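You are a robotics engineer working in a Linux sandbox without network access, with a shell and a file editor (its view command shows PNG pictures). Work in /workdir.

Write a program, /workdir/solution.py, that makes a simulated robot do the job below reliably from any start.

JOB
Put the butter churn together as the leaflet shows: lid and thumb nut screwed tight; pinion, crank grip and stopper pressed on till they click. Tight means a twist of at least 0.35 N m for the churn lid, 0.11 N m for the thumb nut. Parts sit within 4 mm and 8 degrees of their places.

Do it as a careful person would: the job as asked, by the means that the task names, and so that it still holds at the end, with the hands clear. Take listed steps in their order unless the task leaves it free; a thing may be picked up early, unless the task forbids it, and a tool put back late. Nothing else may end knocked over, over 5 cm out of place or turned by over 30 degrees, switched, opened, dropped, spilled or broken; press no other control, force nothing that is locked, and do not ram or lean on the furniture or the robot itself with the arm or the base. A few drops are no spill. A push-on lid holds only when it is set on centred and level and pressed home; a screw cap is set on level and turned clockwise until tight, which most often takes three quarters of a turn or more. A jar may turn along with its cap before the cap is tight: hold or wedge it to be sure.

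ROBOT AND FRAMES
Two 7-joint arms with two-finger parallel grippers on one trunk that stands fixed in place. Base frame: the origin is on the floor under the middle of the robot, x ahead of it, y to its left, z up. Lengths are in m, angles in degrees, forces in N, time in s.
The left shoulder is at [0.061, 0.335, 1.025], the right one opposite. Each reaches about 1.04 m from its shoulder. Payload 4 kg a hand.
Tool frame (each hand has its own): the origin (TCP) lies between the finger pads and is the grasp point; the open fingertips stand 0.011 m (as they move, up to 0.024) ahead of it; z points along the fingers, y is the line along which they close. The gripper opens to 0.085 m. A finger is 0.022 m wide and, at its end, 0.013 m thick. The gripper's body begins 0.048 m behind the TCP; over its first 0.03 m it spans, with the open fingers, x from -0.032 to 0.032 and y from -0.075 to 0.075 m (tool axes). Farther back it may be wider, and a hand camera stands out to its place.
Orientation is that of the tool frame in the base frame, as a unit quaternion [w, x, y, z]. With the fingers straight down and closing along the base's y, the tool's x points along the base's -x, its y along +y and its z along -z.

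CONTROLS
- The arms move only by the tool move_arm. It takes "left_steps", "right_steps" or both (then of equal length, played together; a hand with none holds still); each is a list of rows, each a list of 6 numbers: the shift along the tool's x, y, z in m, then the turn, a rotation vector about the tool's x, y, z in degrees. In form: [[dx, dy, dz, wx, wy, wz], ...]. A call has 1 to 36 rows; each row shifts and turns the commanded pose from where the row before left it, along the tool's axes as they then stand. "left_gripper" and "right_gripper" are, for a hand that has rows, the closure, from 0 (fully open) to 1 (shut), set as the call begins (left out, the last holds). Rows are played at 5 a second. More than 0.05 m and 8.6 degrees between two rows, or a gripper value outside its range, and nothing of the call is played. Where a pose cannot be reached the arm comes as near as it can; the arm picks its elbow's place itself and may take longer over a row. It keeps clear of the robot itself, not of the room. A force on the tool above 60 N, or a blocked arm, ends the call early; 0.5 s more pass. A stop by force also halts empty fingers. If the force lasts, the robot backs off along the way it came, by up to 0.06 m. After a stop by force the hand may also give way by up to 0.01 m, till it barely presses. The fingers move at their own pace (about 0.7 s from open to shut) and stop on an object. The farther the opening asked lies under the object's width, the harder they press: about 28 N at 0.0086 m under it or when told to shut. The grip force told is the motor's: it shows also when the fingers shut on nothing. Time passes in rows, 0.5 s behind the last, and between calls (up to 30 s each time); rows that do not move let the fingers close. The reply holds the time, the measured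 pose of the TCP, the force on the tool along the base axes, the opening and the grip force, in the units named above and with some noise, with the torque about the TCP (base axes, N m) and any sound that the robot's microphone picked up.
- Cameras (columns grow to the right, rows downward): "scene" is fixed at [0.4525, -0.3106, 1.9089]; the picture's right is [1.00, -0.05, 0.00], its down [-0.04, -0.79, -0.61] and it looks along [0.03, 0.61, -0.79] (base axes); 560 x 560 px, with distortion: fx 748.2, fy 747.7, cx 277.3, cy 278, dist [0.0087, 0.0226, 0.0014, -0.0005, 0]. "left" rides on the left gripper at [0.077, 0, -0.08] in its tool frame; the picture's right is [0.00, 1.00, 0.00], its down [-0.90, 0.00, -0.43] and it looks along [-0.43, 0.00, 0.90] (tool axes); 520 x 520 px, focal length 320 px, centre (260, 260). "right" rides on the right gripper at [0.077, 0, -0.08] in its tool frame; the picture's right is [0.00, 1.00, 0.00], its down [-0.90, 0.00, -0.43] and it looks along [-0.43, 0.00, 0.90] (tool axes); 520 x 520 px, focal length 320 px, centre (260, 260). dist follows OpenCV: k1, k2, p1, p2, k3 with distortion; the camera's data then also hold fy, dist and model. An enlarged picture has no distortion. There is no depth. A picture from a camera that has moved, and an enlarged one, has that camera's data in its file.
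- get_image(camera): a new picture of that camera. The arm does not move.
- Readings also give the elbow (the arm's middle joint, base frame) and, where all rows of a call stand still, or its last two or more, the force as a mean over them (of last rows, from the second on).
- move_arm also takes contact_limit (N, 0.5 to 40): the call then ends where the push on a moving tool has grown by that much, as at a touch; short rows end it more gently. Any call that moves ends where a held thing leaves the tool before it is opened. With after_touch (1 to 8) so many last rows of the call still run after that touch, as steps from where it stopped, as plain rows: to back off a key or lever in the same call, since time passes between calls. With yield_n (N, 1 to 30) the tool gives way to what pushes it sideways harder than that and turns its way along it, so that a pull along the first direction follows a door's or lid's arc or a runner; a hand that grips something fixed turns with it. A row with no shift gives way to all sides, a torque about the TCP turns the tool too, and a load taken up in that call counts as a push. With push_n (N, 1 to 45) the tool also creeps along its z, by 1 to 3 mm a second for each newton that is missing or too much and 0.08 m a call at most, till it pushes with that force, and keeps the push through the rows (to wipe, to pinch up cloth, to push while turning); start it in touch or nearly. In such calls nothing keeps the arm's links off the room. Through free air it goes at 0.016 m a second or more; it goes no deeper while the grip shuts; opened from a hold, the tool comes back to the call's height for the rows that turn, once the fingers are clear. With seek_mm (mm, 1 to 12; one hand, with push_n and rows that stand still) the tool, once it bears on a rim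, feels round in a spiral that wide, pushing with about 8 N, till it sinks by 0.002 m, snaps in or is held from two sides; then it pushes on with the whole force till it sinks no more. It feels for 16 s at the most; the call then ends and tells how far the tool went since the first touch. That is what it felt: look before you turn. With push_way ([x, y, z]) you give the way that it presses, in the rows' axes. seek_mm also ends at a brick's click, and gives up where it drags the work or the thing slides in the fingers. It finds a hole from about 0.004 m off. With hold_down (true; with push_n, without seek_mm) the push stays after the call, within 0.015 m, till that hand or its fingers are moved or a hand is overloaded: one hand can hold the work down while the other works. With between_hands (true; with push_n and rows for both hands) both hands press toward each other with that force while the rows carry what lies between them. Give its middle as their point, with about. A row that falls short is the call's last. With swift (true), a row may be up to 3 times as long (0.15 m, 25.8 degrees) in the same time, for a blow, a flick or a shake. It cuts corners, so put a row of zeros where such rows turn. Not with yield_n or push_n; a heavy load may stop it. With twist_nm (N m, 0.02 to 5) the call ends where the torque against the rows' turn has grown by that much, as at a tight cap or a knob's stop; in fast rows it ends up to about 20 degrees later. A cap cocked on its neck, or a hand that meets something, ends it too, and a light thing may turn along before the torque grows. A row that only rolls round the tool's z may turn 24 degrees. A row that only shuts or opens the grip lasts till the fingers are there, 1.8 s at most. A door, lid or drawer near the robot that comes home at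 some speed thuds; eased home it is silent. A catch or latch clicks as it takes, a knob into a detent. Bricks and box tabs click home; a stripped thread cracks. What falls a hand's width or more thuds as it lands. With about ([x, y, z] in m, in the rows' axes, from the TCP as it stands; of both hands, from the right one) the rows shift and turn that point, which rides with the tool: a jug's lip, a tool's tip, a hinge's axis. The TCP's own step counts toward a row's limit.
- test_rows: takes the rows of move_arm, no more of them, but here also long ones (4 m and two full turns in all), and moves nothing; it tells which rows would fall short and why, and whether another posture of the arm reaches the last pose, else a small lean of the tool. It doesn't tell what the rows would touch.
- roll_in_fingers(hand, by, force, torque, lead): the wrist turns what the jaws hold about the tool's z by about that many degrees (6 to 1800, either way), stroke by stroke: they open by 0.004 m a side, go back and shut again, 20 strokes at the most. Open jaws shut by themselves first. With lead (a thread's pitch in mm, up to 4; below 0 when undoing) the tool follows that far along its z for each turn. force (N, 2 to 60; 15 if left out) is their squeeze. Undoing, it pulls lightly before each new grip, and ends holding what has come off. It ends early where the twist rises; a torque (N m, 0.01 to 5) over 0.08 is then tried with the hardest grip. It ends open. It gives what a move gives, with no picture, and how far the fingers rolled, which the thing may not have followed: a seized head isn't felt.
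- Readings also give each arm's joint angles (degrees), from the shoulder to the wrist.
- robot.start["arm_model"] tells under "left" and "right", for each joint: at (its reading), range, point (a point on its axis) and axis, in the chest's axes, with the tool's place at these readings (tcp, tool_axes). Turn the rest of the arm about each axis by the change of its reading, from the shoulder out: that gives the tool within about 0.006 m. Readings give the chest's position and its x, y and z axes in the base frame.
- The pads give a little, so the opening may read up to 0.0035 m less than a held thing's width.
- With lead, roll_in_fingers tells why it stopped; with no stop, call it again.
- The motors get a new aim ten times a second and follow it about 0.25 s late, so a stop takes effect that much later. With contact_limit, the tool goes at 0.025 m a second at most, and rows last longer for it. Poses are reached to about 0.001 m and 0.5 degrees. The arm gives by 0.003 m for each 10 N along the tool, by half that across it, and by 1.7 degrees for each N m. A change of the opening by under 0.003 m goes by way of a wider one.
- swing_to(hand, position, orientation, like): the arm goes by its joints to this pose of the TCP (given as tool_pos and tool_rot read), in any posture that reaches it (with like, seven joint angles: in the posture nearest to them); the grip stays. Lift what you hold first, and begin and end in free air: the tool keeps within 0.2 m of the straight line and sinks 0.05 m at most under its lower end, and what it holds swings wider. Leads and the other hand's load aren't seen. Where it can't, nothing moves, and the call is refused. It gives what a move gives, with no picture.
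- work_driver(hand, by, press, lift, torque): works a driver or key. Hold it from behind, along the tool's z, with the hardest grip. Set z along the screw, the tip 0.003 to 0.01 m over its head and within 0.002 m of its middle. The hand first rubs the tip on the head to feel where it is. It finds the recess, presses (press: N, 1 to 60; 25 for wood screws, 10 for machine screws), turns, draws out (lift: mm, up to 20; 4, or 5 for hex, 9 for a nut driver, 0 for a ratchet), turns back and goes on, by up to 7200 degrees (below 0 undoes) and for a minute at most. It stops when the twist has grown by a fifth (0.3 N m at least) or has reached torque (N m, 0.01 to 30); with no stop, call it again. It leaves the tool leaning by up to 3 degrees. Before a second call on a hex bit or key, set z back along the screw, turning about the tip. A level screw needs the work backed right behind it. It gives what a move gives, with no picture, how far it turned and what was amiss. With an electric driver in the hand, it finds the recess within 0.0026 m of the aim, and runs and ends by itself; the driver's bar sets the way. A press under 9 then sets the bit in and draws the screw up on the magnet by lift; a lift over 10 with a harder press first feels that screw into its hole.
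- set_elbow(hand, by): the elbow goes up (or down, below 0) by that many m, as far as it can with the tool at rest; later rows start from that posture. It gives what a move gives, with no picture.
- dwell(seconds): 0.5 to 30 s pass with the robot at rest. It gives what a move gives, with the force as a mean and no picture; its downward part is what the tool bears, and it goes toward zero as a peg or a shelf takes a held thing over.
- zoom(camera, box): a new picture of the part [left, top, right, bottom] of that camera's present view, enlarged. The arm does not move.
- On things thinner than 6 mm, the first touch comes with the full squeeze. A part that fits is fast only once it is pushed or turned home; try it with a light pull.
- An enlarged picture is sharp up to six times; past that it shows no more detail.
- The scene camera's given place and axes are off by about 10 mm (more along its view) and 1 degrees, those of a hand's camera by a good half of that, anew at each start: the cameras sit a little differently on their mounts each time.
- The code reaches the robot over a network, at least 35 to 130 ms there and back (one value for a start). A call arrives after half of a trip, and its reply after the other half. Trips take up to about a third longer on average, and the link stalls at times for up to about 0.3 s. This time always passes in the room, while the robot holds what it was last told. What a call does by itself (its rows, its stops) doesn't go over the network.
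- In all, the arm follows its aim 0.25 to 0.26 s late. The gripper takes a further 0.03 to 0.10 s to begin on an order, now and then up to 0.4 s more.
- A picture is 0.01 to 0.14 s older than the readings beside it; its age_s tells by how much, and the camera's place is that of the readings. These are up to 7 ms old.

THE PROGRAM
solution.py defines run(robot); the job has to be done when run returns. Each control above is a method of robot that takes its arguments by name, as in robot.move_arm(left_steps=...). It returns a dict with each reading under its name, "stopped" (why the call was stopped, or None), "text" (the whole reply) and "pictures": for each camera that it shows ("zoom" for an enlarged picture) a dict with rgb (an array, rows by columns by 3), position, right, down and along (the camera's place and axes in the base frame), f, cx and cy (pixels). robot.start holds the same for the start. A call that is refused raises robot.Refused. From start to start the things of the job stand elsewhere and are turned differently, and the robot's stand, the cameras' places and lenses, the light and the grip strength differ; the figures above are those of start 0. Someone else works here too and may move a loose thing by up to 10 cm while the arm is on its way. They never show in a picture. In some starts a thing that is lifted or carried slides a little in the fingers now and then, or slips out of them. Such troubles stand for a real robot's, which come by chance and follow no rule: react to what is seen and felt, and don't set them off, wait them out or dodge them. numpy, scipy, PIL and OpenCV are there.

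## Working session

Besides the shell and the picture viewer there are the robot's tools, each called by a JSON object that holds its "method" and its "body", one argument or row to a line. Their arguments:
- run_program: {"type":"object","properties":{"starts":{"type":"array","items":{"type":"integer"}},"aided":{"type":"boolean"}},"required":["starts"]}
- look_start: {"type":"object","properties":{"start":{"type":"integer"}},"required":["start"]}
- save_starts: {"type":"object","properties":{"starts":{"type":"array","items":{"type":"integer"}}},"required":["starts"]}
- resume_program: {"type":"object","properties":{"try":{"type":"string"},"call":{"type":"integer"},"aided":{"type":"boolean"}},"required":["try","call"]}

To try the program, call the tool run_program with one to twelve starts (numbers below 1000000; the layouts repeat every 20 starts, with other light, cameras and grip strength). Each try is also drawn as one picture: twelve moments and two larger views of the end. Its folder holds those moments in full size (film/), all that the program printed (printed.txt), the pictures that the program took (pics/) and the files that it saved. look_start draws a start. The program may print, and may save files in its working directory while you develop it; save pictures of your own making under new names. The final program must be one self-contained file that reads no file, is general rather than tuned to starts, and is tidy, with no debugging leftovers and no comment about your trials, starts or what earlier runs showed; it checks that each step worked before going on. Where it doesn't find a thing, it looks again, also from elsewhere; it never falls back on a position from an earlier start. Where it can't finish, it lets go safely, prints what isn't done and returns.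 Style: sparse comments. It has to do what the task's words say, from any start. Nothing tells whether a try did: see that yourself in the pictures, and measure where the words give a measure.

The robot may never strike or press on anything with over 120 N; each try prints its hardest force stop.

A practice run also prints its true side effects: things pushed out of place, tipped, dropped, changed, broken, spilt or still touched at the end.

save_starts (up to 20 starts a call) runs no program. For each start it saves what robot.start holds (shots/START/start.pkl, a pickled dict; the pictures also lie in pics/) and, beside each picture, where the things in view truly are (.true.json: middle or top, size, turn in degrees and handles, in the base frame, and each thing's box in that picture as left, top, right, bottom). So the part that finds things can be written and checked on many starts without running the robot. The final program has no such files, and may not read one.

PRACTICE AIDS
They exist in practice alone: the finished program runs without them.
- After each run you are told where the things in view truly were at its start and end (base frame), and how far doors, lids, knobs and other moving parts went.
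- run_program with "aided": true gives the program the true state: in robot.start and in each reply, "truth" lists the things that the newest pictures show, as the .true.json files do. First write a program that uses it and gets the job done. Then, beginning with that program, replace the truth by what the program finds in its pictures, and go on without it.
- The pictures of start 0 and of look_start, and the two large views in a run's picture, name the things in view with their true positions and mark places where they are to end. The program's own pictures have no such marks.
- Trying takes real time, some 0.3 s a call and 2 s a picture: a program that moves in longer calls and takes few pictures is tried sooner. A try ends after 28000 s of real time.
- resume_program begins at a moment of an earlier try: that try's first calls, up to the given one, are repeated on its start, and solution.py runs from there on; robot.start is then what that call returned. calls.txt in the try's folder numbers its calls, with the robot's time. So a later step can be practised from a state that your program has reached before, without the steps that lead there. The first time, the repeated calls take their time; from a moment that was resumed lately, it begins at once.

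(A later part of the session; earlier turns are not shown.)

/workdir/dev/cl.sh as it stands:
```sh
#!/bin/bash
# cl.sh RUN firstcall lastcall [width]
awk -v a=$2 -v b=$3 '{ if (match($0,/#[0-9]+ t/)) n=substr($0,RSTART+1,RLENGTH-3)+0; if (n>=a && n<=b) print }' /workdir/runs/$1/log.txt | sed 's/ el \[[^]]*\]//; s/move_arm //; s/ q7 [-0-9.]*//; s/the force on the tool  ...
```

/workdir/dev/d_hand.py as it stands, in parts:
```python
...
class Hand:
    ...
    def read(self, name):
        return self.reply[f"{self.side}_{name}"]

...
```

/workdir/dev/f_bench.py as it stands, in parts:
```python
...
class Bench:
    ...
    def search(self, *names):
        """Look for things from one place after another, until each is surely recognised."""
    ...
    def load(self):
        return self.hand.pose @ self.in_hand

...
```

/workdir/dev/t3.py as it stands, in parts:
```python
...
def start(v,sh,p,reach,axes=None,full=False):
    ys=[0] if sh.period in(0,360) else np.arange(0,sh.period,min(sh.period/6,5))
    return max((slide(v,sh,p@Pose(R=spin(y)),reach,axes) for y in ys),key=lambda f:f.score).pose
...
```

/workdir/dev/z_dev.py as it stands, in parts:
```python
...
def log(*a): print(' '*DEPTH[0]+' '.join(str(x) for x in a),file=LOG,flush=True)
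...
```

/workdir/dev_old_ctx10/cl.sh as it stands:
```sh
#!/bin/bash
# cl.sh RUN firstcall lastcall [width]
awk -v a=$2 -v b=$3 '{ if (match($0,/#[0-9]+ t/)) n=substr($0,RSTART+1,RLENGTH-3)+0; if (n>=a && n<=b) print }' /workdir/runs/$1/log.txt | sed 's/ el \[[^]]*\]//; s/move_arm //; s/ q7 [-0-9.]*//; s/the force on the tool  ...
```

```bash
cd /workdir && bash dev/cl.sh 051_start218 1 135 210 | grep -v "zoom" | tail -60
```

```text
 AT dasher (383.2,600.3,746.8 yaw -24.3 tilt 0.0) mid [0.3832 0.6003 0.8278]
 TRUTH churn dasher [0.384, 0.6, 0.829] 65.0 tilt 0 [0.748, 0.91]
 #95 t107.7 {3, cl: 6} (383.6,600.4,939.7 yaw -0.2 tilt 0.2) F [0.1, -0.2, -0.7] Tz 0.0 w 0.0307
 #96 t110.3 {10, cl: 6} (383.9,600.2,899.4 yaw 0.3 tilt 0.2) F [-1.0, 0.3, -0.9] Tz 0.0 w 0.0307
 #97 t111.5 {1, gripper: 1.0} (383.8,600.5,899.7 yaw 0.3 tilt 0.2) F [-0.8, 0.4, 0.9] Tz 0.0 w 0.0079
 #98 t113.2 {5} (384.1,600.9,929.0 yaw 0.3 tilt 0.2) F [-0.5, 0.1, -1.0] Tz 0.0 w 0.0079
 grip dasher s=0.56 skew 0.3 (-0.3,-0.1,-152.1 yaw -24.6 tilt 0.3) True
> set_on dasher
 #100 t117.1 {16} (600.1,468.9,1039.9 yaw -23.7 tilt 0.6) F [-0.1, -0.1, -0.9] Tz -0.04 w 0.0079
 locate jar Fit(567.9,485.9,738.8 yaw -38.2 tilt 0.0) s=0.66
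 grip dasher s=0.57 skew 0.5 (-0.5,-0.3,-151.7 yaw -24.8 tilt 0.5) True
 #103 t119.2 {5} (567.9,484.8,1035.3 yaw -23.3 tilt 0.5) F [-0.5, -0.2, -0.7] Tz 0.02 w 0.0079
 grip dasher s=0.59 skew 0.4 (-0.5,-0.1,-151.4 yaw -24.5 tilt 0.4) True
 #105 t124.7 {24, cl: 6} (568.2,486.7,925.6 yaw -23.8 tilt 0.4) F [-0.1, 0.1, 0.0] Tz 0.02 w 0.0079
 > slide_on (567.9,485.9,745.3 yaw -48.2 tilt 0.0) (567.9,485.9,769.3 yaw -48.2 tilt 0.0)
  #106 t127.2 {9, cl: 6} (568.1,485.8,898.5 yaw -23.8 tilt 0.6) F [0.1, 0.2, -1.0] Tz 0.0 w 0.0079 stopped in row 9 : TOUCH
  #107 t128.9 {5, push_n: 7.0} (568.8,485.8,898.5 yaw -23.8 tilt 0.6) F [-1.1, -0.9, 6.9] Tz -0.01 w 0.0079
 < slide_on True 
> fasten dasher
 #108 t130.5 {5, push_n: 1.0} (568.5,485.7,898.5 yaw -23.8 tilt 0.6) F [0.5, -1.1, 0.1] Tz 0.02 w 0.0079
 #109 t131.5 {1, gripper: 0.648} (568.5,485.7,898.5 yaw -23.8 tilt 0.6) F [0.3, -0.3, 0.1] Tz -0.01 w 0.03
 #110 t133.3 {6} (567.8,485.9,958.9 yaw -23.8 tilt 0.5) F [0.0, 0.2, 0.6] Tz -0.01 w 0.03
 locate dasher Fit(568.8,485.5,745.1 yaw -47.6 tilt 0.4) s=0.62
 TRUTH churn jar [0.548, 0.502, 0.802] -38.0 tilt 0 [0.74, 0.865]
 TRUTH churn dasher [0.569, 0.486, 0.828] 42.0 tilt 0 [0.747, 0.909]
> pick lid
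 #112 t142.7 {36, gripper: 0.388} (697.1,403.8,843.5 yaw 149.9 tilt 0.4) F [-1.0, 0.0, -0.2] Tz 0.02 w 0.0519
 #113 t143.9 {3, gripper: 0.388} (697.0,404.0,843.6 yaw 150.0 tilt 0.3) F [-0.2, -0.1, -0.4] Tz 0.01 w 0.0519
 locate lid Fit(698.2,401.9,739.0 yaw -29.9 tilt 0.2) s=0.63
 locate lid Fit(698.1,401.9,738.8 yaw -29.9 tilt 0.0) s=0.62
 AT lid (698.1,401.9,738.8 yaw -29.9 tilt 0.0) mid [0.6981 0.4019 0.7813]
 TRUTH churn lid [0.699, 0.403, 0.782] -30.0 tilt 0 [0.74, 0.825]
 #115 t146.8 {3, cl: 6} (698.0,402.1,824.1 yaw 150.0 tilt 0.3) F [0.0, 0.5, 0.8] Tz 0.02 w 0.0519
 #116 t149.6 {11, cl: 6} (697.5,401.5,781.3 yaw 150.0 tilt 0.3) F [0.2, 0.4, 0.3] Tz -0.03 w 0.0519
 #117 t150.8 {1, gripper: 1.0} (696.8,400.7,781.6 yaw 150.0 tilt 0.2) F [-1.1, -0.3, -0.6] Tz 0.05 w 0.03
 #118 t152.4 {5} (697.9,401.1,813.1 yaw 150.0 tilt 0.3) F [0.4, -0.3, -1.1] Tz 0.01 w 0.03
 grip lid s=0.58 skew 0.2 (-5.3,0.8,-37.8 yaw -179.7 tilt 0.2) False
> put_down
 #120 t159.2 {24} (683.5,376.3,817.1 yaw -80.2 tilt 0.3) F [-0.1, 0.2, -1.5] Tz -0.01 w 0.03
 #121 t161.7 {11, cl: 3} (684.3,375.9,783.1 yaw -79.7 tilt 0.3) F [-0.1, 0.2, -1.8] Tz -0.03 w 0.03 stopped in row 9 : TOUCH
 #122 t162.7 {1, gripper: 0.412} (684.4,375.9,783.2 yaw -79.7 tilt 0.3) F [-0.1, -0.1, 0.0] Tz -0.02 w 0.0504
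> pick lid
 #123 t164.2 {4} (682.9,375.6,816.0 yaw -79.7 tilt 0.3) F [0.0, 1.2, 0.5] Tz -0.03 w 0.0504
 #124 t165.6 {4, gripper: 0.388} (681.0,382.0,841.9 yaw -79.7 tilt 0.2) F [0.7, 0.3, -0.4] Tz 0.01 w 0.0522
 #125 t166.6 {2} (680.9,381.9,841.6 yaw -79.7 tilt 0.2) F [0.8, 1.2, -0.2] Tz -0.02 w 0.0522
 locate lid Fit(683.4,378.9,740.5 yaw 101.8 tilt 0.6) s=0.62
 locate lid Fit(683.8,377.5,738.8 yaw 101.7 tilt 0.0) s=0.63
 AT lid (683.8,377.5,738.8 yaw 101.7 tilt 0.0) mid [0.6838 0.3775 0.7813]
 TRUTH churn lid [0.684, 0.377, 0.782] 102.0 tilt 0 [0.74, 0.825]
 #127 t169.3 {3, cl: 6} (685.5,378.8,822.6 yaw -78.2 tilt 0.1) F [-0.1, -0.6, -0.2] Tz 0.01 w 0.0522
 #128 t172.2 {11, cl: 6} (686.6,378.6,782.3 yaw -78.2 tilt 0.1) F [-0.6, -0.5, 0.1] Tz 0.02 w 0.0522
 #129 t173.9 {1, gripper: 1.0} (686.7,378.6,782.4 yaw -78.2 tilt 0.1) F [-0.8, 0.1, 0.1] Tz 0.01 w 0.0298
 #130 t175.5 {5} (686.0,378.6,812.9 yaw -78.2 tilt 0.1) F [-0.3, -0.4, -2.3] Tz -0.01 w 0.0298
 grip lid s=0.60 skew 0.4 (-3.5,0.9,-38.3 yaw -179.5 tilt 0.4) False
> put_down
 #132 t180.3 {14} (686.4,381.4,814.7 yaw -13.4 tilt 0.4) F [-0.2, 0.1, -1.2] Tz -0.01 w 0.0298
 #133 t181.3 {2} (686.4,381.5,814.8 yaw -13.6 tilt 0.4) F [0.4, -0.2, -0.8] Tz -0.03 w 0.0298
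 #134 t183.7 {10, cl: 3} (684.7,381.7,782.5 yaw -13.1 tilt 0.4) F [1.1, 0.0, -1.8] Tz 0.01 w 0.0298 stopped in row 9 : TOUCH
 #135 t184.9 {1, gripper: 0.414} (685.0,381.7,782.8 yaw -13.1 tilt 0.4) F [-0.3, -1.4, -0.2] Tz -0.03 w 0.0496
> pick lid
```

```bash
cd /workdir && bash dev/cl.sh 051_start214 17 33 520 | grep -v "zoom\|locate" | head -20; echo; grep -n "mount\|solve" runs/051_start218/log.txt | head -5; bash dev/cl.sh 051_start218 60 94 200 | grep -v zoom | tail -42
```

```text
 #20 t24.0 {15, gripper: 0.0} (601.3,359.0,1070.8 yaw -20.0 tilt 0.1) F [0.0, -0.1, -0.2] Tz 0.0 w 0.0851
 scan lid:0.72@689,359,t1#22 grip:0.64@780,291,t0#25
 #27 t32.8 {23, gripper: 0.0} (618.8,399.1,1060.5 yaw -134.9 tilt 0.1) F [0.6, 0.2, 0.4] Tz -0.04 w 0.0851
 scan
 #32 t36.0 {12, gripper: 0.0} (452.0,587.1,1080.2 yaw -135.4 tilt 0.2) F [-0.4, -0.2, 0.1] Tz -0.02 w 0.0851 left hand out of reach, approached as far as the arm can: row 9 (row 9: joint 1 at its end (1 is at the shoulder); short by 0.018 m and 0.0 degrees)
! search Trouble('out of reach')
> search jar dasher lid bush pinion gear crank nut grip stopper
 #33 t36.9 set_elbow {hand: left, by: 0.15} (452.1,587.0,1080.2 yaw -135.4 tilt 0.2) F [0.4, -0.5, -0.5] Tz 0.03 w 0.0851 left hand out of reach, approached as far as the arm can: row 1

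476: #286 t427.9 move_arm {steps: 5, push_n: 18.0, twist_nm: 0.15} (567.4,488.7,899.2 yaw 120.0 tilt 3.4) F [0.0, 0.1, -0.4] Tz -0.04 w 0.0299 q7 66.7 el [0.3, 0.44, 1.35] stopped in row 3 (left hand): the torque grew by the amount asked; the commanded pose is now the measured one
502: #312 t489.7 move_arm {steps: 31, push_n: 18.0, twist_nm: 0.15} (568.7,486.9,894.6 yaw 111.8 tilt 2.0) F [0.0, 1.2, 0.5] Tz -0.04 w 0.0297 q7 70.3 el [0.29, 0.47, 1.35] stopped in row 31 (left hand): the torque grew by the amount asked; the commanded pose is now the measured one
515: #325 t512.5 move_arm {steps: 31, push_n: 18.0, twist_nm: 0.15} (580.4,478.3,894.5 yaw -80.1 tilt 1.8) F [1.6, -0.4, 0.7] Tz -0.08 w 0.0294 q7 -75.2 el [0.32, 0.38, 1.35] stopped in row 2 (left hand): the torque grew by the amount asked; the commanded pose is now the measured one
#68 t76.1 {29} (419.3,501.6,1002.4 yaw -20.0 tilt 14.8) F [0.1, -0.3, 0.4] Tz 0.02 w 0.085
#69 t77.1 {2} (419.2,501.6,1002.3 yaw -19.9 tilt 14.7) F [-0.1, -0.7, -0.4] Tz -0.01 w 0.085
#73 t82.1 {19} (420.3,500.5,979.4 yaw -90.0 tilt 21.8) F [-0.1, 0.3, 0.2] Tz -0.01 w 0.085
#77 t87.0 {19} (419.8,470.3,998.9 yaw -169.9 tilt 0.2) F [-0.5, 0.3, 0.7] Tz 0.0 w 0.085
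#81 t90.6 {12} (519.0,399.3,979.7 yaw -100.0 tilt 0.2) F [-0.9, -0.6, -0.7] Tz 0.05 w 0.085
#85 t95.2 {17} (379.2,578.3,1060.3 yaw -10.1 tilt 0.1) F [-0.8, -1.1, -0.4] Tz 0.0 w 0.085
table 0.7388188654827967
SURVEY block:1.4 jar:1.3/-0 lid:2.2/0 pinion:1.6 nut:1.7 bush:1.4 stopper:2.1 dasher:1.4 grip:1.5 crank:2.0/-0 gear:2.8
#89 t99.4 {12} (590.7,483.1,1018.8 yaw -3.6 tilt 0.3) F [-0.9, -0.1, 0.2] Tz 0.03 w 0.085
#90 t100.5 {2} (590.6,483.1,1018.9 yaw -3.6 tilt 0.3) F [-0.7, -0.7, 0.3] Tz 0.01 w 0.085
locate jar Fit(567.6,485.8,738.8 yaw -38.4 tilt 0.0) s=0.71
> pick dasher
 #92 t104.6 {12, gripper: 0.647} (380.5,600.8,959.8 yaw -0.2 tilt 0.3) F [0.3, 0.4, -0.1] Tz -0.01 w 0.0307
 #93 t105.6 {2} (380.5,600.8,959.7 yaw -0.2 tilt 0.3) F [-0.2, 0.1, 0.9] Tz 0.03 w 0.0307
 locate dasher Fit(384.8,599.7,746.3 yaw -24.5 tilt 1.0) s=0.67
 locate dasher Fit(383.2,600.3,746.8 yaw -24.3 tilt 0.0) s=0.62
 AT dasher (383.2,600.3,746.8 yaw -24.3 tilt 0.0) mid [0.3832 0.6003 0.8278]
 TRUTH churn dasher [0.384, 0.6, 0.829] 65.0 tilt 0 [0.748, 0.91]
```

```bash
cd /workdir && grep -n "def solve_mount" -A48 dev/c*.py | cut -d- -f3- ; cat dev/z_dev.py | head -120
```

```text
dev/c2_search.py:125:def solve_mount(sights, mount):
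    """The camera's mounting error and the table's height, from fits of still things in many pictures."""
    names = sorted({name for name, _ in sights})
    places = [np.median([fit.pose.p for n, fit in sights if n == name], axis=0) for name in names]

    def misfit(x):
        out = []
        for name, fit in sights:
            view, P, U, N, weight = fit.matches[0]
            view.pose = view.told @ mount @ small_move(x[:6])
            k = 7 + 2 * names.index(name)
            pose = Pose((*x[k:k + 2], x[6]), fit.pose.R)
            out.append(((view.project(pose(P)) - U) * N).sum(axis=1) * weight / view.scale(pose.p))
        return np.concatenate(out) / (0.2 * MM)

    x = np.concatenate([np.zeros(6), [np.median([p[2] for p in places])], *(p[:2] for p in places)])
    for loss in ("soft_l1", "cauchy"):
        x = least_squares(misfit, x, loss=loss, x_scale=1e-3, max_nfev=40).x
    misfit(x)
    return mount @ small_move(x[:6]), x[6], {name: x[7 + 2 * k:9 + 2 * k] for k, name in enumerate(names)}


# dev hooks
import sys, pickle, json, time, traceback, functools
np.set_printoptions(precision=4, suppress=True, linewidth=200)
NAMES={'stopper':'stopper','drive gear':'gear','pinion gear':'pinion','shaft bush':'bush','churn jar':'jar','churn crank':'crank','thumb nut':'nut','crank grip':'grip','churn lid':'lid','churn dasher':'dasher','dasher block':'block'}
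LOG=open('log.txt','w'); DEPTH=[0]; SPY=[None]; SNAP=[]
def log(*a): print(' '*DEPTH[0]+' '.join(str(x) for x in a),file=LOG,flush=True)
def ps(p): return f'({p.p[0]*1e3:.1f},{p.p[1]*1e3:.1f},{p.p[2]*1e3:.1f} yaw {p.yaw:.1f} tilt {p.tilt:.1f})'
def fmt(v):
    if isinstance(v,Pose): return ps(v)
    if isinstance(v,Fit): return f'Fit{ps(v.pose)} s={v.score:.2f}'
    if isinstance(v,(float,np.floating)): return f'{v:.4f}'
    if isinstance(v,(tuple,list)): return '['+','.join(fmt(x) for x in v[:6])+']'
    if isinstance(v,(str,int,bool,np.bool_,type(None))) or isinstance(v,np.ndarray) and v.size<8: return str(v)
    return type(v).__name__
def truepose(t):
    n=NAMES[t['name']]; R=spin(t['yaw']); p=np.array([*t['centre'][:2],t['foot_top_z'][0]])
    if n=='crank': p-=R[:,0]*.030
    if n=='jar': p+=R[:,0]*.0265
    return Pose(p,R)
class Spy:
    def __init__(s,r,n=0):
        s.r=r; s.start=r.start; s.last=r.start; s.Refused=r.Refused; s.n=n; s.truth={}; s.upd(r.start); SPY[0]=s
    def upd(s,r):
        for t in r.get('truth') or []: s.truth[t['name']]=t
    def __getattr__(s,k):
        def f(**a):
            s.n+=1
            r=s.last=getattr(s.r,k)(**a); s.upd(r)
            args={x:(len(y) if 'steps' in x else round(y,3) if isinstance(y,float) else y) for x,y in a.items() if x!='push_way'}
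            if 'left_tool_pos' in r:
                w,x,y,z=r['left_tool_rot']; p=Pose(r['left_tool_pos'],Rotation.from_quat([x,y,z,w]).as_matrix()@FINGERS_DOWN)
                extra=[l for l in r['text'].split('\n') if not l.startswith(('t:','left_','right_','chest','left joints allow','right joints allow','stops so far','hardest'))]
                log(f"#{s.n} t{r['t']} {k}",str(args).replace("'",'').replace('left_',''),ps(p),'F',r['left_ft_force'],'Tz',r['left_wrist_torque'][2],'w',r['left_opening'],'q7',r['left_joint angles'][6],*(['Q5',r['left_joint angles'][4]] if abs(r['left_joint angles'][4])>90 else []),'el',np.round(r['left_elbow'],2).tolist(),*[e[:400] for e in extra])
            return r
        return f
def trace(cls,*names):
    for n in names:
        def mk(f,n):
            @functools.wraps(f)
            def g(self,*a,**k):
                log('>',n,*[fmt(x) for x in a if not isinstance(x,View)]); DEPTH[0]+=1
                try: r=f(self,*a,**k)
                except Exception as e: DEPTH[0]-=1; log('!',n,repr(e)); raise
                DEPTH[0]-=1
                if r is not None: log('<',n,fmt(r),('in_hand '+ps(Pose(R=FINGERS_DOWN)@self.in_hand) if n=='check_grip' else ''))
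                return r
            return g
        if hasattr(cls,n): setattr(cls,n,mk(getattr(cls,n),n))
_look=Hand.look
def look(self,*a,**k):
    v=_look(self,*a,**k); v.n=SPY[0].n; v.opening=self.opening; return v
Hand.look=look
_refine=refine
def refine(views,shape,pose,*a,**k):
    f=_refine(views,shape,pose,*a,**k)
    name=[n for n in SHAPES if SHAPES[n] is shape]
    for v in views:
        SNAP.append(dict(n=getattr(v,'n',0),name=name[0] if name else '?',guess=(pose.p,pose.R),pose=(f.pose.p,f.pose.R),cam=(v.pose.p,v.pose.R),score=f.score,opening=getattr(v,'opening',0),U=[m[0].project(f.pose(m[1])).astype('f2') for m in f.matches if m[0] is v]))
    return f
def finish(): pickle.dump(SNAP,open('snap.pkl','wb'))
def tr(*names):
    for t in SPY[0].truth.values():
        if NAMES.get(t['name']) in names: log('TRUTH',t['name'],t['centre'],t['yaw'],'tilt',t.get('tilt'),t['foot_top_z'])
_locate=locate
def locate(view,shape,*a,**k):
    f=_locate(view,shape,*a,**k)
    if sys._getframe(1).f_code.co_name not in ('<genexpr>','calibrate'): log('locate',([n for n in SHAPES if SHAPES[n] is shape]+['tip'])[0],fmt(f))
    return f
_scan=Bench.scan
def scan(self,*a):
    r=[e for e in _scan(self,*a) if e[0]>0.25]; log('scan',*[f'{n}:{s:.2f}@{p(SHAPES[n].middle)[0]*1e3:.0f},{p(SHAPES[n].middle)[1]*1e3:.0f},t{p.tilt:.0f}#{v.n}' for s,n,p,v in r if s>0.25]); return r
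Bench.scan=scan
def after(name,g):
    f=getattr(Job,name)
    def h(self,*a,**k):
        try: return f(self,*a,**k)
        finally: g(self,*a)
    setattr(Job,name,h)
def report(job,*names):
    for n in names:
        if n in job.at: log('AT',n,ps(job.at[n]),'mid',job.middle(n))
        tr(n)
def cal(job):
    json.dump(dict(mount=[job.hand.mount.p.tolist(),job.hand.mount.R.tolist()]),open('state_cal.json','w')); log('table',job.table)
    T={NAMES[k]:truepose(t) for k,t in SPY[0].truth.items() if k in NAMES}
    log('SURVEY',*[f'{n}:{np.linalg.norm(p.p-T[n].p)*1e3:.1f}'+(f'/{wrap(p.yaw-T[n].yaw):.0f}' if SHAPES[n].period==360 else '') for n,p in job.at.items() if n in T])
after('sight',report); after('search',lambda j,*n: len(n)==1 and report(j,*n)); after('calibrate',cal); after('fasten',lambda j,n: tr(n,'jar',*['crank']*(n in('nut','grip'))))
after('check_grip',lambda j: j.held and log('grip',j.held,f's={j.grip_score:.2f} skew {j.skew:.1f}',ps(Pose(R=FINGERS_DOWN)@j.in_hand),j.well_held()))
trace(Job,'take_off','find_lid','pick','set_on','fasten','put_down','find','search','slide_on','shaft_tip','withdraw','square_crank')
_advance=Job.advance
def advance(self,name):
    try: _advance(self,name)
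    except Exception as e:
        EVENTS.append(f'{name}@{SPY[0].n}:{type(e).__name__[0]} {str(e)[:28]}')
        if not isinstance(e,(Trouble,GiveUp)): log(traceback.format_exc())
        raise
Job.advance=advance; EVENTS=[]
_run=run
def run(robot):
    robot=Spy(robot)
    try: _run(robot)
    except Exception: traceback.print_exc(); log(traceback.format_exc())
    finally: finish(); print(*EVENTS,sep='; '); log('EVENTS',*EVENTS); import resource; log('RES',resource.getrusage(0).ru_maxrss//1000,'MB',round(time.process_time()),'s')
```

```bash
cd /workdir && bash dev/cl.sh 051_start218 205 262 190 | grep -v "zoom\|^ *AT" | sed 's/ F \[[^]]*\] Tz [-0-9.]*//' | head -75
```

```text
 #205 t296.3 {10, cl: 6} (687.0,382.1,783.5 yaw -11.8 tilt 0.2) w 0.0524
 #206 t297.5 {1, gripper: 1.0} (687.2,381.8,783.8 yaw -11.8 tilt 0.2) w 0.0301
 #207 t299.1 {5} (686.4,381.2,813.1 yaw -11.8 tilt 0.1) w 0.0301
 grip lid s=0.60 skew 0.5 (-3.8,0.7,-39.5 yaw -179.9 tilt 0.5) False
> put_down
 #209 t304.0 {14} (683.7,378.4,819.3 yaw -81.6 tilt 0.7) w 0.0301
 #210 t306.5 {11, cl: 3} (683.6,379.2,783.6 yaw -81.6 tilt 0.7) w 0.0301 stopped in row 9 : TOUCH
 #211 t307.5 {1, gripper: 0.411} (683.7,379.2,783.8 yaw -81.6 tilt 0.7) w 0.0505
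> pick lid
 #212 t308.9 {4} (683.4,379.6,815.3 yaw -81.6 tilt 0.7) w 0.0505
 #213 t310.3 {4, gripper: 0.388} (684.6,383.8,842.6 yaw -81.6 tilt 0.2) w 0.0524
 locate lid Fit(683.5,379.0,739.2 yaw 98.5 tilt 0.2) s=0.61
 locate lid Fit(683.5,378.8,738.8 yaw 98.5 tilt 0.0) s=0.62
 TRUTH churn lid [0.684, 0.378, 0.782] 98.0 tilt 0 [0.74, 0.825]
 #215 t313.2 {3, cl: 6} (683.7,380.3,823.7 yaw -81.7 tilt 0.2) w 0.0524
 #216 t316.0 {11, cl: 6} (682.6,379.4,783.5 yaw -81.6 tilt 0.2) w 0.0524
 #217 t317.2 {1, gripper: 1.0} (683.1,379.4,784.0 yaw -81.6 tilt 0.1) w 0.03
 #218 t318.8 {5} (684.3,379.1,812.2 yaw -81.7 tilt 0.1) w 0.03
 grip lid s=0.60 skew 0.2 (-2.7,0.7,-40.6 yaw -179.9 tilt 0.2) True
> set_on lid
 #220 t325.9 {26} (517.4,541.5,972.7 yaw 132.9 tilt 0.5) w 0.03
 locate jar Fit(568.6,485.0,738.8 yaw -39.4 tilt 0.0) s=0.58
 > shaft_tip
 < shaft_tip [0.5683 0.4863 0.9073] 
 grip lid s=0.60 skew 0.2 (-2.9,0.7,-40.4 yaw -179.9 tilt 0.2) True
 #224 t328.5 {6} (568.1,487.5,968.5 yaw 131.6 tilt 0.3) w 0.03
 grip lid s=0.60 skew 0.3 (-3.2,0.7,-40.3 yaw -179.8 tilt 0.3) False
! set_on Trouble('it has slid in the fingers')
> put_down
 #226 t336.6 {36} (674.8,392.2,835.9 yaw -34.4 tilt 0.3) w 0.03
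 #227 t338.7 {7} (684.9,381.6,818.5 yaw -12.6 tilt 0.3) w 0.03
 #228 t341.1 {11, cl: 3} (686.0,381.0,784.0 yaw -12.6 tilt 0.3) w 0.03 stopped in row 9 : TOUCH
 #229 t342.1 {1, gripper: 0.412} (686.2,381.0,784.4 yaw -12.6 tilt 0.3) w 0.0506
> pick lid
 #230 t343.6 {4} (686.0,380.3,813.9 yaw -12.7 tilt 0.3) w 0.0506
 #231 t345.0 {4, gripper: 0.388} (684.0,383.8,841.3 yaw -12.1 tilt 0.3) w 0.0524
 locate lid Fit(685.3,381.5,739.2 yaw 167.6 tilt 0.2) s=0.61
 locate lid Fit(685.5,381.5,738.8 yaw 167.5 tilt 0.0) s=0.61
 TRUTH churn lid [0.687, 0.381, 0.782] 167.0 tilt 0 [0.74, 0.825]
 #233 t347.7 {3, cl: 6} (684.7,383.3,822.8 yaw -12.1 tilt 0.3) w 0.0524
 #234 t350.5 {11, cl: 6} (684.3,381.3,782.5 yaw -12.1 tilt 0.3) w 0.0524
 #235 t352.2 {1, gripper: 1.0} (684.8,381.2,783.6 yaw -12.6 tilt 0.1) w 0.0299
 #236 t353.8 {5} (685.6,381.9,812.5 yaw -12.6 tilt 0.2) w 0.0299
 grip lid s=0.59 skew 0.4 (-2.1,0.7,-39.4 yaw 179.9 tilt 0.4) True
> set_on lid
 #238 t362.8 {36} (558.9,503.2,969.3 yaw -176.6 tilt 0.6) w 0.0299
 #239 t366.2 {14} (519.1,540.0,970.5 yaw 132.0 tilt 0.4) w 0.0299
 locate jar Fit(568.5,484.7,738.8 yaw -38.3 tilt 0.0) s=0.56
 > shaft_tip
 < shaft_tip [0.568  0.4861 0.9073] 
 grip lid s=0.60 skew 0.3 (-1.9,0.7,-39.5 yaw 180.0 tilt 0.3) True
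 #243 t368.9 {6} (568.4,487.9,967.0 yaw 133.0 tilt 0.2) w 0.0299
 grip lid s=0.60 skew 0.3 (-1.9,0.7,-39.6 yaw -180.0 tilt 0.3) True
 #245 t370.6 {5, cl: 6} (567.7,488.0,952.2 yaw 133.0 tilt 0.2) w 0.0299
 > slide_on (568.5,484.7,857.3 yaw -47.3 tilt 0.0) (568.0,486.1,893.3 yaw -47.3 tilt 0.0)
  #246 t374.0 {15, cl: 6} (568.8,486.3,902.9 yaw 133.0 tilt 0.2) w 0.0299 stopped in row 14 : TOUCH
  #247 t375.6 {5, push_n: 7.0} (568.5,486.3,903.0 yaw 132.9 tilt 0.1) w 0.0299
 < slide_on False 
 #248 t378.1 {9} (568.5,486.9,953.7 yaw 132.6 tilt 0.3) w 0.0299
 #249 t379.1 {2} (568.2,487.0,954.3 yaw 132.6 tilt 0.3) w 0.0299
 #250 t380.1 {2} (568.2,487.0,954.3 yaw 132.6 tilt 0.3) w 0.0299
! set_on Trouble('it does not go on')
> set_on lid
 #251 t382.1 {7} (515.4,541.1,970.5 yaw 132.5 tilt 0.7) w 0.0299
 #252 t383.1 {2} (515.4,541.1,970.5 yaw 132.5 tilt 0.7) w 0.0299
 locate jar Fit(568.5,484.9,738.8 yaw -38.4 tilt 0.0) s=0.58
 > shaft_tip
 < shaft_tip [0.5685 0.485  0.9073] 
 grip lid s=0.53 skew 1.3 (-2.9,0.7,-39.8 yaw -179.4 tilt 1.3) True
 #256 t385.8 {6} (567.7,487.7,968.9 yaw 132.1 tilt 1.2) w 0.0299
 grip lid s=0.52 skew 1.3 (-3.0,0.8,-39.8 yaw -179.3 tilt 1.3) True
 #258 t387.7 {6, cl: 6} (567.3,487.6,953.6 yaw 132.1 tilt 1.5) w 0.0299
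 > slide_on (568.5,484.9,857.3 yaw -47.4 tilt 0.0) (568.5,485.0,893.3 yaw -47.4 tilt 0.0)
  #259 t391.1 {15, cl: 6} (569.2,486.3,903.1 yaw 131.9 tilt 1.3) w 0.0299 stopped in row 14 : TOUCH
  #260 t392.7 {5, push_n: 7.0} (568.9,486.3,903.1 yaw 132.0 tilt 1.1) w 0.0299
```

```bash
cd /workdir && bash dev/cl.sh 051_start218 328 378 190 | grep -v "zoom\|^ *AT" | sed 's/ Tz [-0-9.]*//' | head -75; cat runs/051_start218/state_cal.json; echo; cat runs/051_start219/state_cal.json
```

```text
 #328 t517.9 {6, push_n: 25.0} (579.1,479.9,893.9 yaw -91.9 tilt 1.1) F [-3.5, 0.7, 25.2] w 0.0297
 #329 t519.5 {5, push_n: 1.0} (577.7,479.0,894.0 yaw -93.3 tilt 1.6) F [2.3, 2.0, 1.9] w 0.0291
 #330 t520.7 {1, gripper: 0.469} (576.9,477.5,892.6 yaw -93.3 tilt 1.7) F [-0.4, -0.1, 0.2] w 0.0449
 #331 t524.4 {15} (574.1,481.8,1000.9 yaw -39.3 tilt 0.6) F [-0.3, -0.1, 0.3] w 0.0449
 #332 t525.2 set_elbow {hand: left, by: 0.15} (574.1,481.8,1000.8 yaw -39.3 tilt 0.6) F [-0.3, 0.4, -0.1] w 0.0449 left hand out of reach, approached as far as the arm can: row 1
 locate lid Fit(576.9,491.2,851.8 yaw -84.2 tilt 0.0) s=0.60
 TRUTH churn jar [0.569, 0.515, 0.802] -69.0 tilt 0 [0.74, 0.865]
 TRUTH churn lid [0.579, 0.49, 0.896] -84.0 tilt 0 [0.853, 0.938]
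> pick bush
 #334 t531.7 {11, gripper: 0.426} (406.3,445.2,837.3 yaw -20.1 tilt 0.2) F [-0.6, 1.4, -0.2] w 0.0486
 #335 t532.8 {2} (406.2,445.2,837.2 yaw -20.1 tilt 0.2) F [-0.5, -0.3, 0.0] w 0.0486
 locate bush Fit(404.6,445.1,739.9 yaw 0.5 tilt 0.3) s=0.97
 locate bush Fit(404.9,445.0,738.8 yaw 0.2 tilt 0.0) s=0.89
 TRUTH shaft bush [0.407, 0.444, 0.75] 12.0 tilt 0 [0.74, 0.76]
 #337 t534.6 {3, cl: 6} (404.3,445.9,814.8 yaw -20.1 tilt 0.2) F [0.2, 1.2, -0.1] w 0.0486
 #338 t537.3 {10, cl: 6} (405.0,445.7,775.9 yaw -20.1 tilt 0.2) F [-0.1, 0.1, 0.2] w 0.0486
 #339 t538.5 {1, gripper: 1.0} (405.0,445.7,776.0 yaw -20.1 tilt 0.2) F [-0.4, -0.3, 0.5] w 0.0261
 #340 t540.1 {5} (406.1,444.7,804.8 yaw -20.1 tilt 0.2) F [0.9, 0.5, -0.5] w 0.0261
 grip bush s=0.83 skew 1.6 (-0.8,0.8,-33.1 yaw 20.3 tilt 1.6) True
> set_on bush
 #342 t545.3 {18} (591.7,438.7,993.5 yaw -74.2 tilt 1.7) F [0.0, 0.9, -0.1] w 0.0261
 #343 t546.3 {2} (591.6,438.7,993.6 yaw -74.2 tilt 1.7) F [0.0, 0.7, -1.0] w 0.0261
 locate lid Fit(577.7,491.1,851.8 yaw -84.2 tilt 0.0) s=0.62
 grip bush s=0.88 skew 1.5 (-0.8,0.8,-33.2 yaw 20.3 tilt 1.5) True
 #346 t548.5 {5} (576.7,488.1,977.2 yaw -74.2 tilt 1.7) F [0.3, 0.5, 0.1] w 0.0261
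 #347 t549.5 {2} (576.7,488.2,977.4 yaw -74.2 tilt 1.7) F [-0.5, 0.1, -0.2] w 0.0261
 grip bush s=0.85 skew 1.3 (-0.9,0.8,-33.0 yaw 20.3 tilt 1.3) True
 > shaft_tip
  locate tip Fit(578.1,490.5,745.3 yaw -73.2 tilt 0.0) s=0.85
 < shaft_tip [0.5781 0.4905 0.9073] 
 #350 t552.1 {8, cl: 6} (578.6,486.2,946.6 yaw -74.7 tilt 1.3) F [-0.9, 0.3, -0.4] w 0.0261
 > slide_on (577.7,491.1,872.5 yaw -54.2 tilt 0.0) (578.1,490.5,907.5 yaw -54.2 tilt 0.0)
  #351 t553.3 {12, cl: 6} (579.1,486.8,944.3 yaw -74.5 tilt 1.3) F [0.7, -0.6, -0.3] w 0.0261 stopped in row 3 : TOUCH
  #352 t554.9 {5, push_n: 7.0} (580.2,487.2,944.3 yaw -74.5 tilt 1.3) F [-0.2, 0.1, 7.4] w 0.0261
 < slide_on False 
 #353 t556.5 {5} (579.6,487.8,960.6 yaw -74.5 tilt 1.4) F [0.1, 0.2, 0.7] w 0.0261
 #354 t557.5 {2} (579.6,487.7,960.5 yaw -74.5 tilt 1.4) F [0.7, 0.3, 0.1] w 0.0261
! set_on Trouble('it does not go on')
> set_on bush
 #355 t560.0 {9} (563.3,435.7,995.9 yaw -104.3 tilt 1.2) F [0.8, 0.0, -0.8] w 0.0261
 locate lid Fit(578.2,490.8,851.8 yaw -84.4 tilt 0.0) s=0.62
 grip bush s=0.80 skew 1.4 (-1.5,0.7,-33.2 yaw 20.3 tilt 1.4) True
 #358 t562.5 {6} (576.8,492.4,975.6 yaw -104.7 tilt 1.5) F [-0.3, 0.9, 0.1] w 0.0261
 #359 t563.5 {2} (576.8,492.4,976.0 yaw -104.7 tilt 1.5) F [0.4, -0.1, 0.3] w 0.0261
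 grip bush s=0.84 skew 2.4 (-1.8,0.7,-33.1 yaw 20.3 tilt 2.4) True
 > shaft_tip
  locate tip Fit(578.4,490.0,745.3 yaw -104.3 tilt 0.0) s=0.84
 < shaft_tip [0.5784 0.49   0.9073] 
 #362 t566.0 {8, cl: 6} (577.0,489.9,946.7 yaw -104.7 tilt 2.4) F [0.4, 0.0, -0.1] w 0.0261
 > slide_on (578.2,490.8,872.5 yaw -84.4 tilt 0.0) (578.4,490.0,907.5 yaw -84.4 tilt 0.0)
  #363 t567.1 {12, cl: 6} (577.4,489.7,944.5 yaw -104.7 tilt 2.4) F [0.9, 0.0, 0.2] w 0.0261 stopped in row 3 : TOUCH
  #364 t568.7 {5, push_n: 7.0} (578.4,489.7,944.2 yaw -104.7 tilt 2.4) F [0.9, -0.6, 7.4] w 0.0261
 < slide_on False 
 #365 t570.4 {5} (578.4,489.0,961.2 yaw -104.7 tilt 2.6) F [0.0, 0.7, -0.1] w 0.0261
 #366 t571.4 {2} (578.3,489.0,961.2 yaw -104.7 tilt 2.6) F [0.6, -0.5, 0.2] w 0.0261
! set_on Trouble('it does not go on')
> set_on bush
 #367 t573.9 {9} (591.3,440.6,994.1 yaw -75.1 tilt 2.2) F [0.0, -0.6, -0.4] w 0.0261
 locate lid Fit(577.5,491.0,851.8 yaw -84.2 tilt 0.0) s=0.61
 grip bush s=0.86 skew 2.6 (-1.7,0.7,-33.2 yaw 20.3 tilt 2.6) True
 #370 t576.1 {5} (576.4,490.5,975.2 yaw -74.5 tilt 2.4) F [0.0, 0.6, -0.1] w 0.0258
 grip bush s=0.86 skew 3.2 (-1.6,0.6,-32.1 yaw 20.3 tilt 3.2) True
 > shaft_tip
  locate tip Fit(578.2,490.2,745.3 yaw -74.0 tilt 0.0) s=0.84
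 < shaft_tip [0.5782 0.4902 0.9073] 
 #373 t578.6 {8, cl: 6} (578.2,490.1,946.8 yaw -74.5 tilt 2.9) F [0.4, 0.0, 0.4] w 0.0258
 > slide_on (577.5,491.0,872.5 yaw -54.2 tilt 0.0) (578.2,490.2,907.5 yaw -54.2 tilt 0.0)
  #374 t581.4 {12, cl: 6} (577.1,491.9,909.0 yaw -74.5 tilt 2.7) F [0.8, 0.9, 0.4] w 0.0258 stopped in row 11 : TOUCH
  #375 t583.0 {5, push_n: 7.0} (577.0,492.2,909.0 yaw -74.5 tilt 3.3) F [-1.0, -0.8, 7.4] w 0.0258
 < slide_on False 
 #376 t585.4 {9} (576.9,492.7,960.1 yaw -74.5 tilt 3.7) F [-0.3, -0.2, -0.2] w 0.0258
 #377 t586.5 {2} (576.9,492.7,960.1 yaw -74.5 tilt 3.6) F [-0.3, 0.4, -0.3] w 0.0258
! set_on Trouble('it does not go on')
> set_on bush
 #378 t590.4 {16} (547.8,450.9,994.5 yaw -124.4 tilt 3.7) F [-0.1, -0.1, 0.0] w 0.0258
{"mount": [[0.0017300165052848225, -0.002220296478513605, -0.018083845039800827], [[0.999993490257524, -0.00011370002959607558, -0.0036064546133669725], [0.00017320839435663177, 0.9998637764806915, 0.016504498799479173], [0.0036040867674253436, -0.016505016027655195, 0.9998572873187952]]]}
{"mount": [[0.003798848733027926, 0.0009799791163737535, 0.00414327511069809], [[0.9998859354579113, -0.011933534846395059, 0.009257797768758782], [0.011912871378699346, 0.9999264308237052, 0.0022839517684112897], [-0.00928437229821845, -0.00217340429642944, 0.9999545373389694]]]}
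```

```bash
cd /workdir; cat > dev/st.py <<'E'
import re,glob,json,sys,numpy as np
rows=[]
for d in sorted(glob.glob('/workdir/runs/0[3-9]*_start*')):
    try: L=open(d+'/log.txt').read().split('\n'); m=json.load(open(d+'/state_cal.json'))['mount'][0]
    except Exception: continue
    table=[float(l.split()[1]) for l in L if l.startswith('table')][0]*1e3
    still=sum('steps: 2}' in l for l in L); moves=sum('move_arm' in l for l in L)
    out={}; z=None; cur=None
    for l in L:
        a=re.search(r'> pick (\w+)',l)
        if a: cur=a.group(1)
        a=re.search(r'gripper: 1.0} \(([-\d.]+),([-\d.]+),([-\d.]+) yaw ([-\d.]+) tilt ([-\d.]+)',l)
        if a: z=float(a.group(3)) if float(a.group(5))<2 else None
        a=re.search(r'grip (\w+) s=.*?\(([-\d.]+),([-\d.]+),([-\d.]+)',l)
        if a and z and a.group(1)==cur and cur not in out: out[cur]=(float(a.group(2)),float(a.group(3)),float(a.group(4))+z-table)
    v=np.array([out[k] for k in ('lid','bush','pinion','gear') if k in out])
    if len(v): rows.append((d.split('/')[-1],m[2]*1e3,table,still/moves,*np.median(v,axis=0),sum('does not go on' in l and '!' in l for l in L)))
R=np.array([r[1:] for r in rows]); print(len(R)); print('mountz table still dx dy dz nogo'); print(np.percentile(R,[0,5,25,50,75,95,100],axis=0).round(2))
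for r in sorted(rows,key=lambda r:-abs(r[6]))[:8]+sorted(rows,key=lambda r:-r[3])[:6]: print(r[0],np.round(r[1:],2))
print(np.corrcoef(R.T).round(2)[5])
E
python3 dev/st.py; python3 - <<'E'
import pickle,glob
s=pickle.load(open(sorted(glob.glob('/workdir/shots/*/start.pkl'))[0],'rb'))
for j in s['arm_model']['left']['joints'] if 'joints' in s['arm_model']['left'] else [s['arm_model']['left']]: print(j)
E
```

```text
106
mountz table still dx dy dz nogo
[[-1.8080e+01  7.3882e+02  0.0000e+00 -3.0500e+00 -9.0000e-01 -1.0800e+00
   0.0000e+00]
 [-1.1080e+01  7.3931e+02  0.0000e+00 -1.5000e+00 -6.0000e-01 -7.5000e-01
   0.0000e+00]
 [-4.3600e+00  7.3989e+02  2.0000e-02 -7.4000e-01 -1.4000e-01 -5.0000e-01
   0.0000e+00]
 [ 4.3000e-01  7.4021e+02  5.0000e-02  2.0000e-02  1.0000e-01 -3.6000e-01
   0.0000e+00]
 [ 4.3400e+00  7.4055e+02  9.0000e-02  6.5000e-01  2.5000e-01 -1.5000e-01
   0.0000e+00]
 [ 1.0280e+01  7.4103e+02  1.3000e-01  1.4100e+00  6.4000e-01  1.8000e-01
   1.0000e+00]
 [ 1.5380e+01  7.4118e+02  1.5000e-01  2.7000e+00  1.0500e+00  4.5300e+00
   1.3000e+01]]
051_start218 [-1.8080e+01  7.3882e+02  1.5000e-01 -3.0500e+00  8.0000e-01  4.5300e+00
  1.3000e+01]
034_start60 [-1.6220e+01  7.3951e+02  1.0000e-01  4.0000e-01 -5.0000e-01  2.0900e+00
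  0.0000e+00]
039_start99 [ 1.8600e+00  7.4068e+02  1.0000e-02 -1.1500e+00  0.0000e+00 -1.0800e+00
  0.0000e+00]
051_start219 [ 4.1400e+00  7.4108e+02  8.0000e-02  2.0500e+00 -5.0000e-02 -8.3000e-01
  0.0000e+00]
040_start101 [ 1.2600e+00  7.4023e+02  1.1000e-01  1.1000e+00  0.0000e+00 -8.3000e-01
  0.0000e+00]
033_start53 [ 9.0500e+00  7.3998e+02  9.0000e-02  1.5000e-01 -1.5000e-01 -7.8000e-01
  0.0000e+00]
048_start122 [ 1.0120e+01  7.4031e+02  4.0000e-02 -7.0000e-01  3.5000e-01 -7.6000e-01
  0.0000e+00]
048_start131 [ 3.4900e+00  7.4115e+02  1.5000e-01  0.0000e+00  3.0000e-01 -7.5000e-01
  0.0000e+00]
048_start131 [ 3.4900e+00  7.4115e+02  1.5000e-01  0.0000e+00  3.0000e-01 -7.5000e-01
  0.0000e+00]
051_start218 [-1.8080e+01  7.3882e+02  1.5000e-01 -3.0500e+00  8.0000e-01  4.5300e+00
  1.3000e+01]
046_start109 [-1.3340e+01  7.4057e+02  1.4000e-01 -1.5500e+00  1.0000e-01 -4.2000e-01
  0.0000e+00]
039_start94 [-5.3000e+00  7.3992e+02  1.4000e-01  6.5000e-01  3.0000e-01  8.0000e-02
  0.0000e+00]
030_start21 [ 4.3200e+00  7.3998e+02  1.4000e-01 -8.0000e-01  2.0000e-01  2.0000e-02
  0.0000e+00]
039_start92 [ 9.5700e+00  7.3975e+02  1.3000e-01  1.5000e-01 -6.0000e-01 -3.5000e-01
  0.0000e+00]
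[-0.34 -0.48  0.21 -0.22  0.01  1.    0.78]
{'at': [10.67, 15.37, 49.65, 80.66, -11.68, 89.28, -141.89], 'range': [[-175.0, 175.0], [-126.0, 126.0], [-175.0, 175.0], [2.0, 145.0], [-175.0, 175.0], [-117.0, 117.0], [-175.0, 175.0]], 'point': [[0.06, 0.33, -0.1284], [0.061, 0.3353, 0.0], [0.117, 0.3312, 0.2029], [0.1756, 0.316, 0.4044], [0.3435, 0.4397, 0.4005], [0.4269, 0.5049, 0.3991], [0.427, 0.5047, 0.2317]], 'axis': [[0.0, 0.0, -1.0], [0.1851, 0.9827, 0.0], [0.2605, -0.0491, 0.9642], [-0.6023, 0.7723, 0.202], [0.7869, 0.617, -0.0128], [-0.617, 0.7869, -0.0004], [0.0001, -0.0005, -1.0]], 'slides': [False, False, False, False, False, False, False], 'tcp': [0.427, 0.5046, 0.0896], 'tool_axes': [[-1.0, 0.0002, -0.0001], [0.0002, 1.0, -0.0005], [0.0001, -0.0005, -1.0]]}
```

{"method": "save_starts", "body": {
  "starts": [214,218,219]
}}

```text
shots/214: start.pkl, pics/000_scene.true.json, pics/000_right.true.json, pics/000_left.true.json
shots/218: start.pkl, pics/000_scene.true.json, pics/000_right.true.json, pics/000_left.true.json
shots/219: start.pkl, pics/000_scene.true.json, pics/000_right.true.json, pics/000_left.true.json
```

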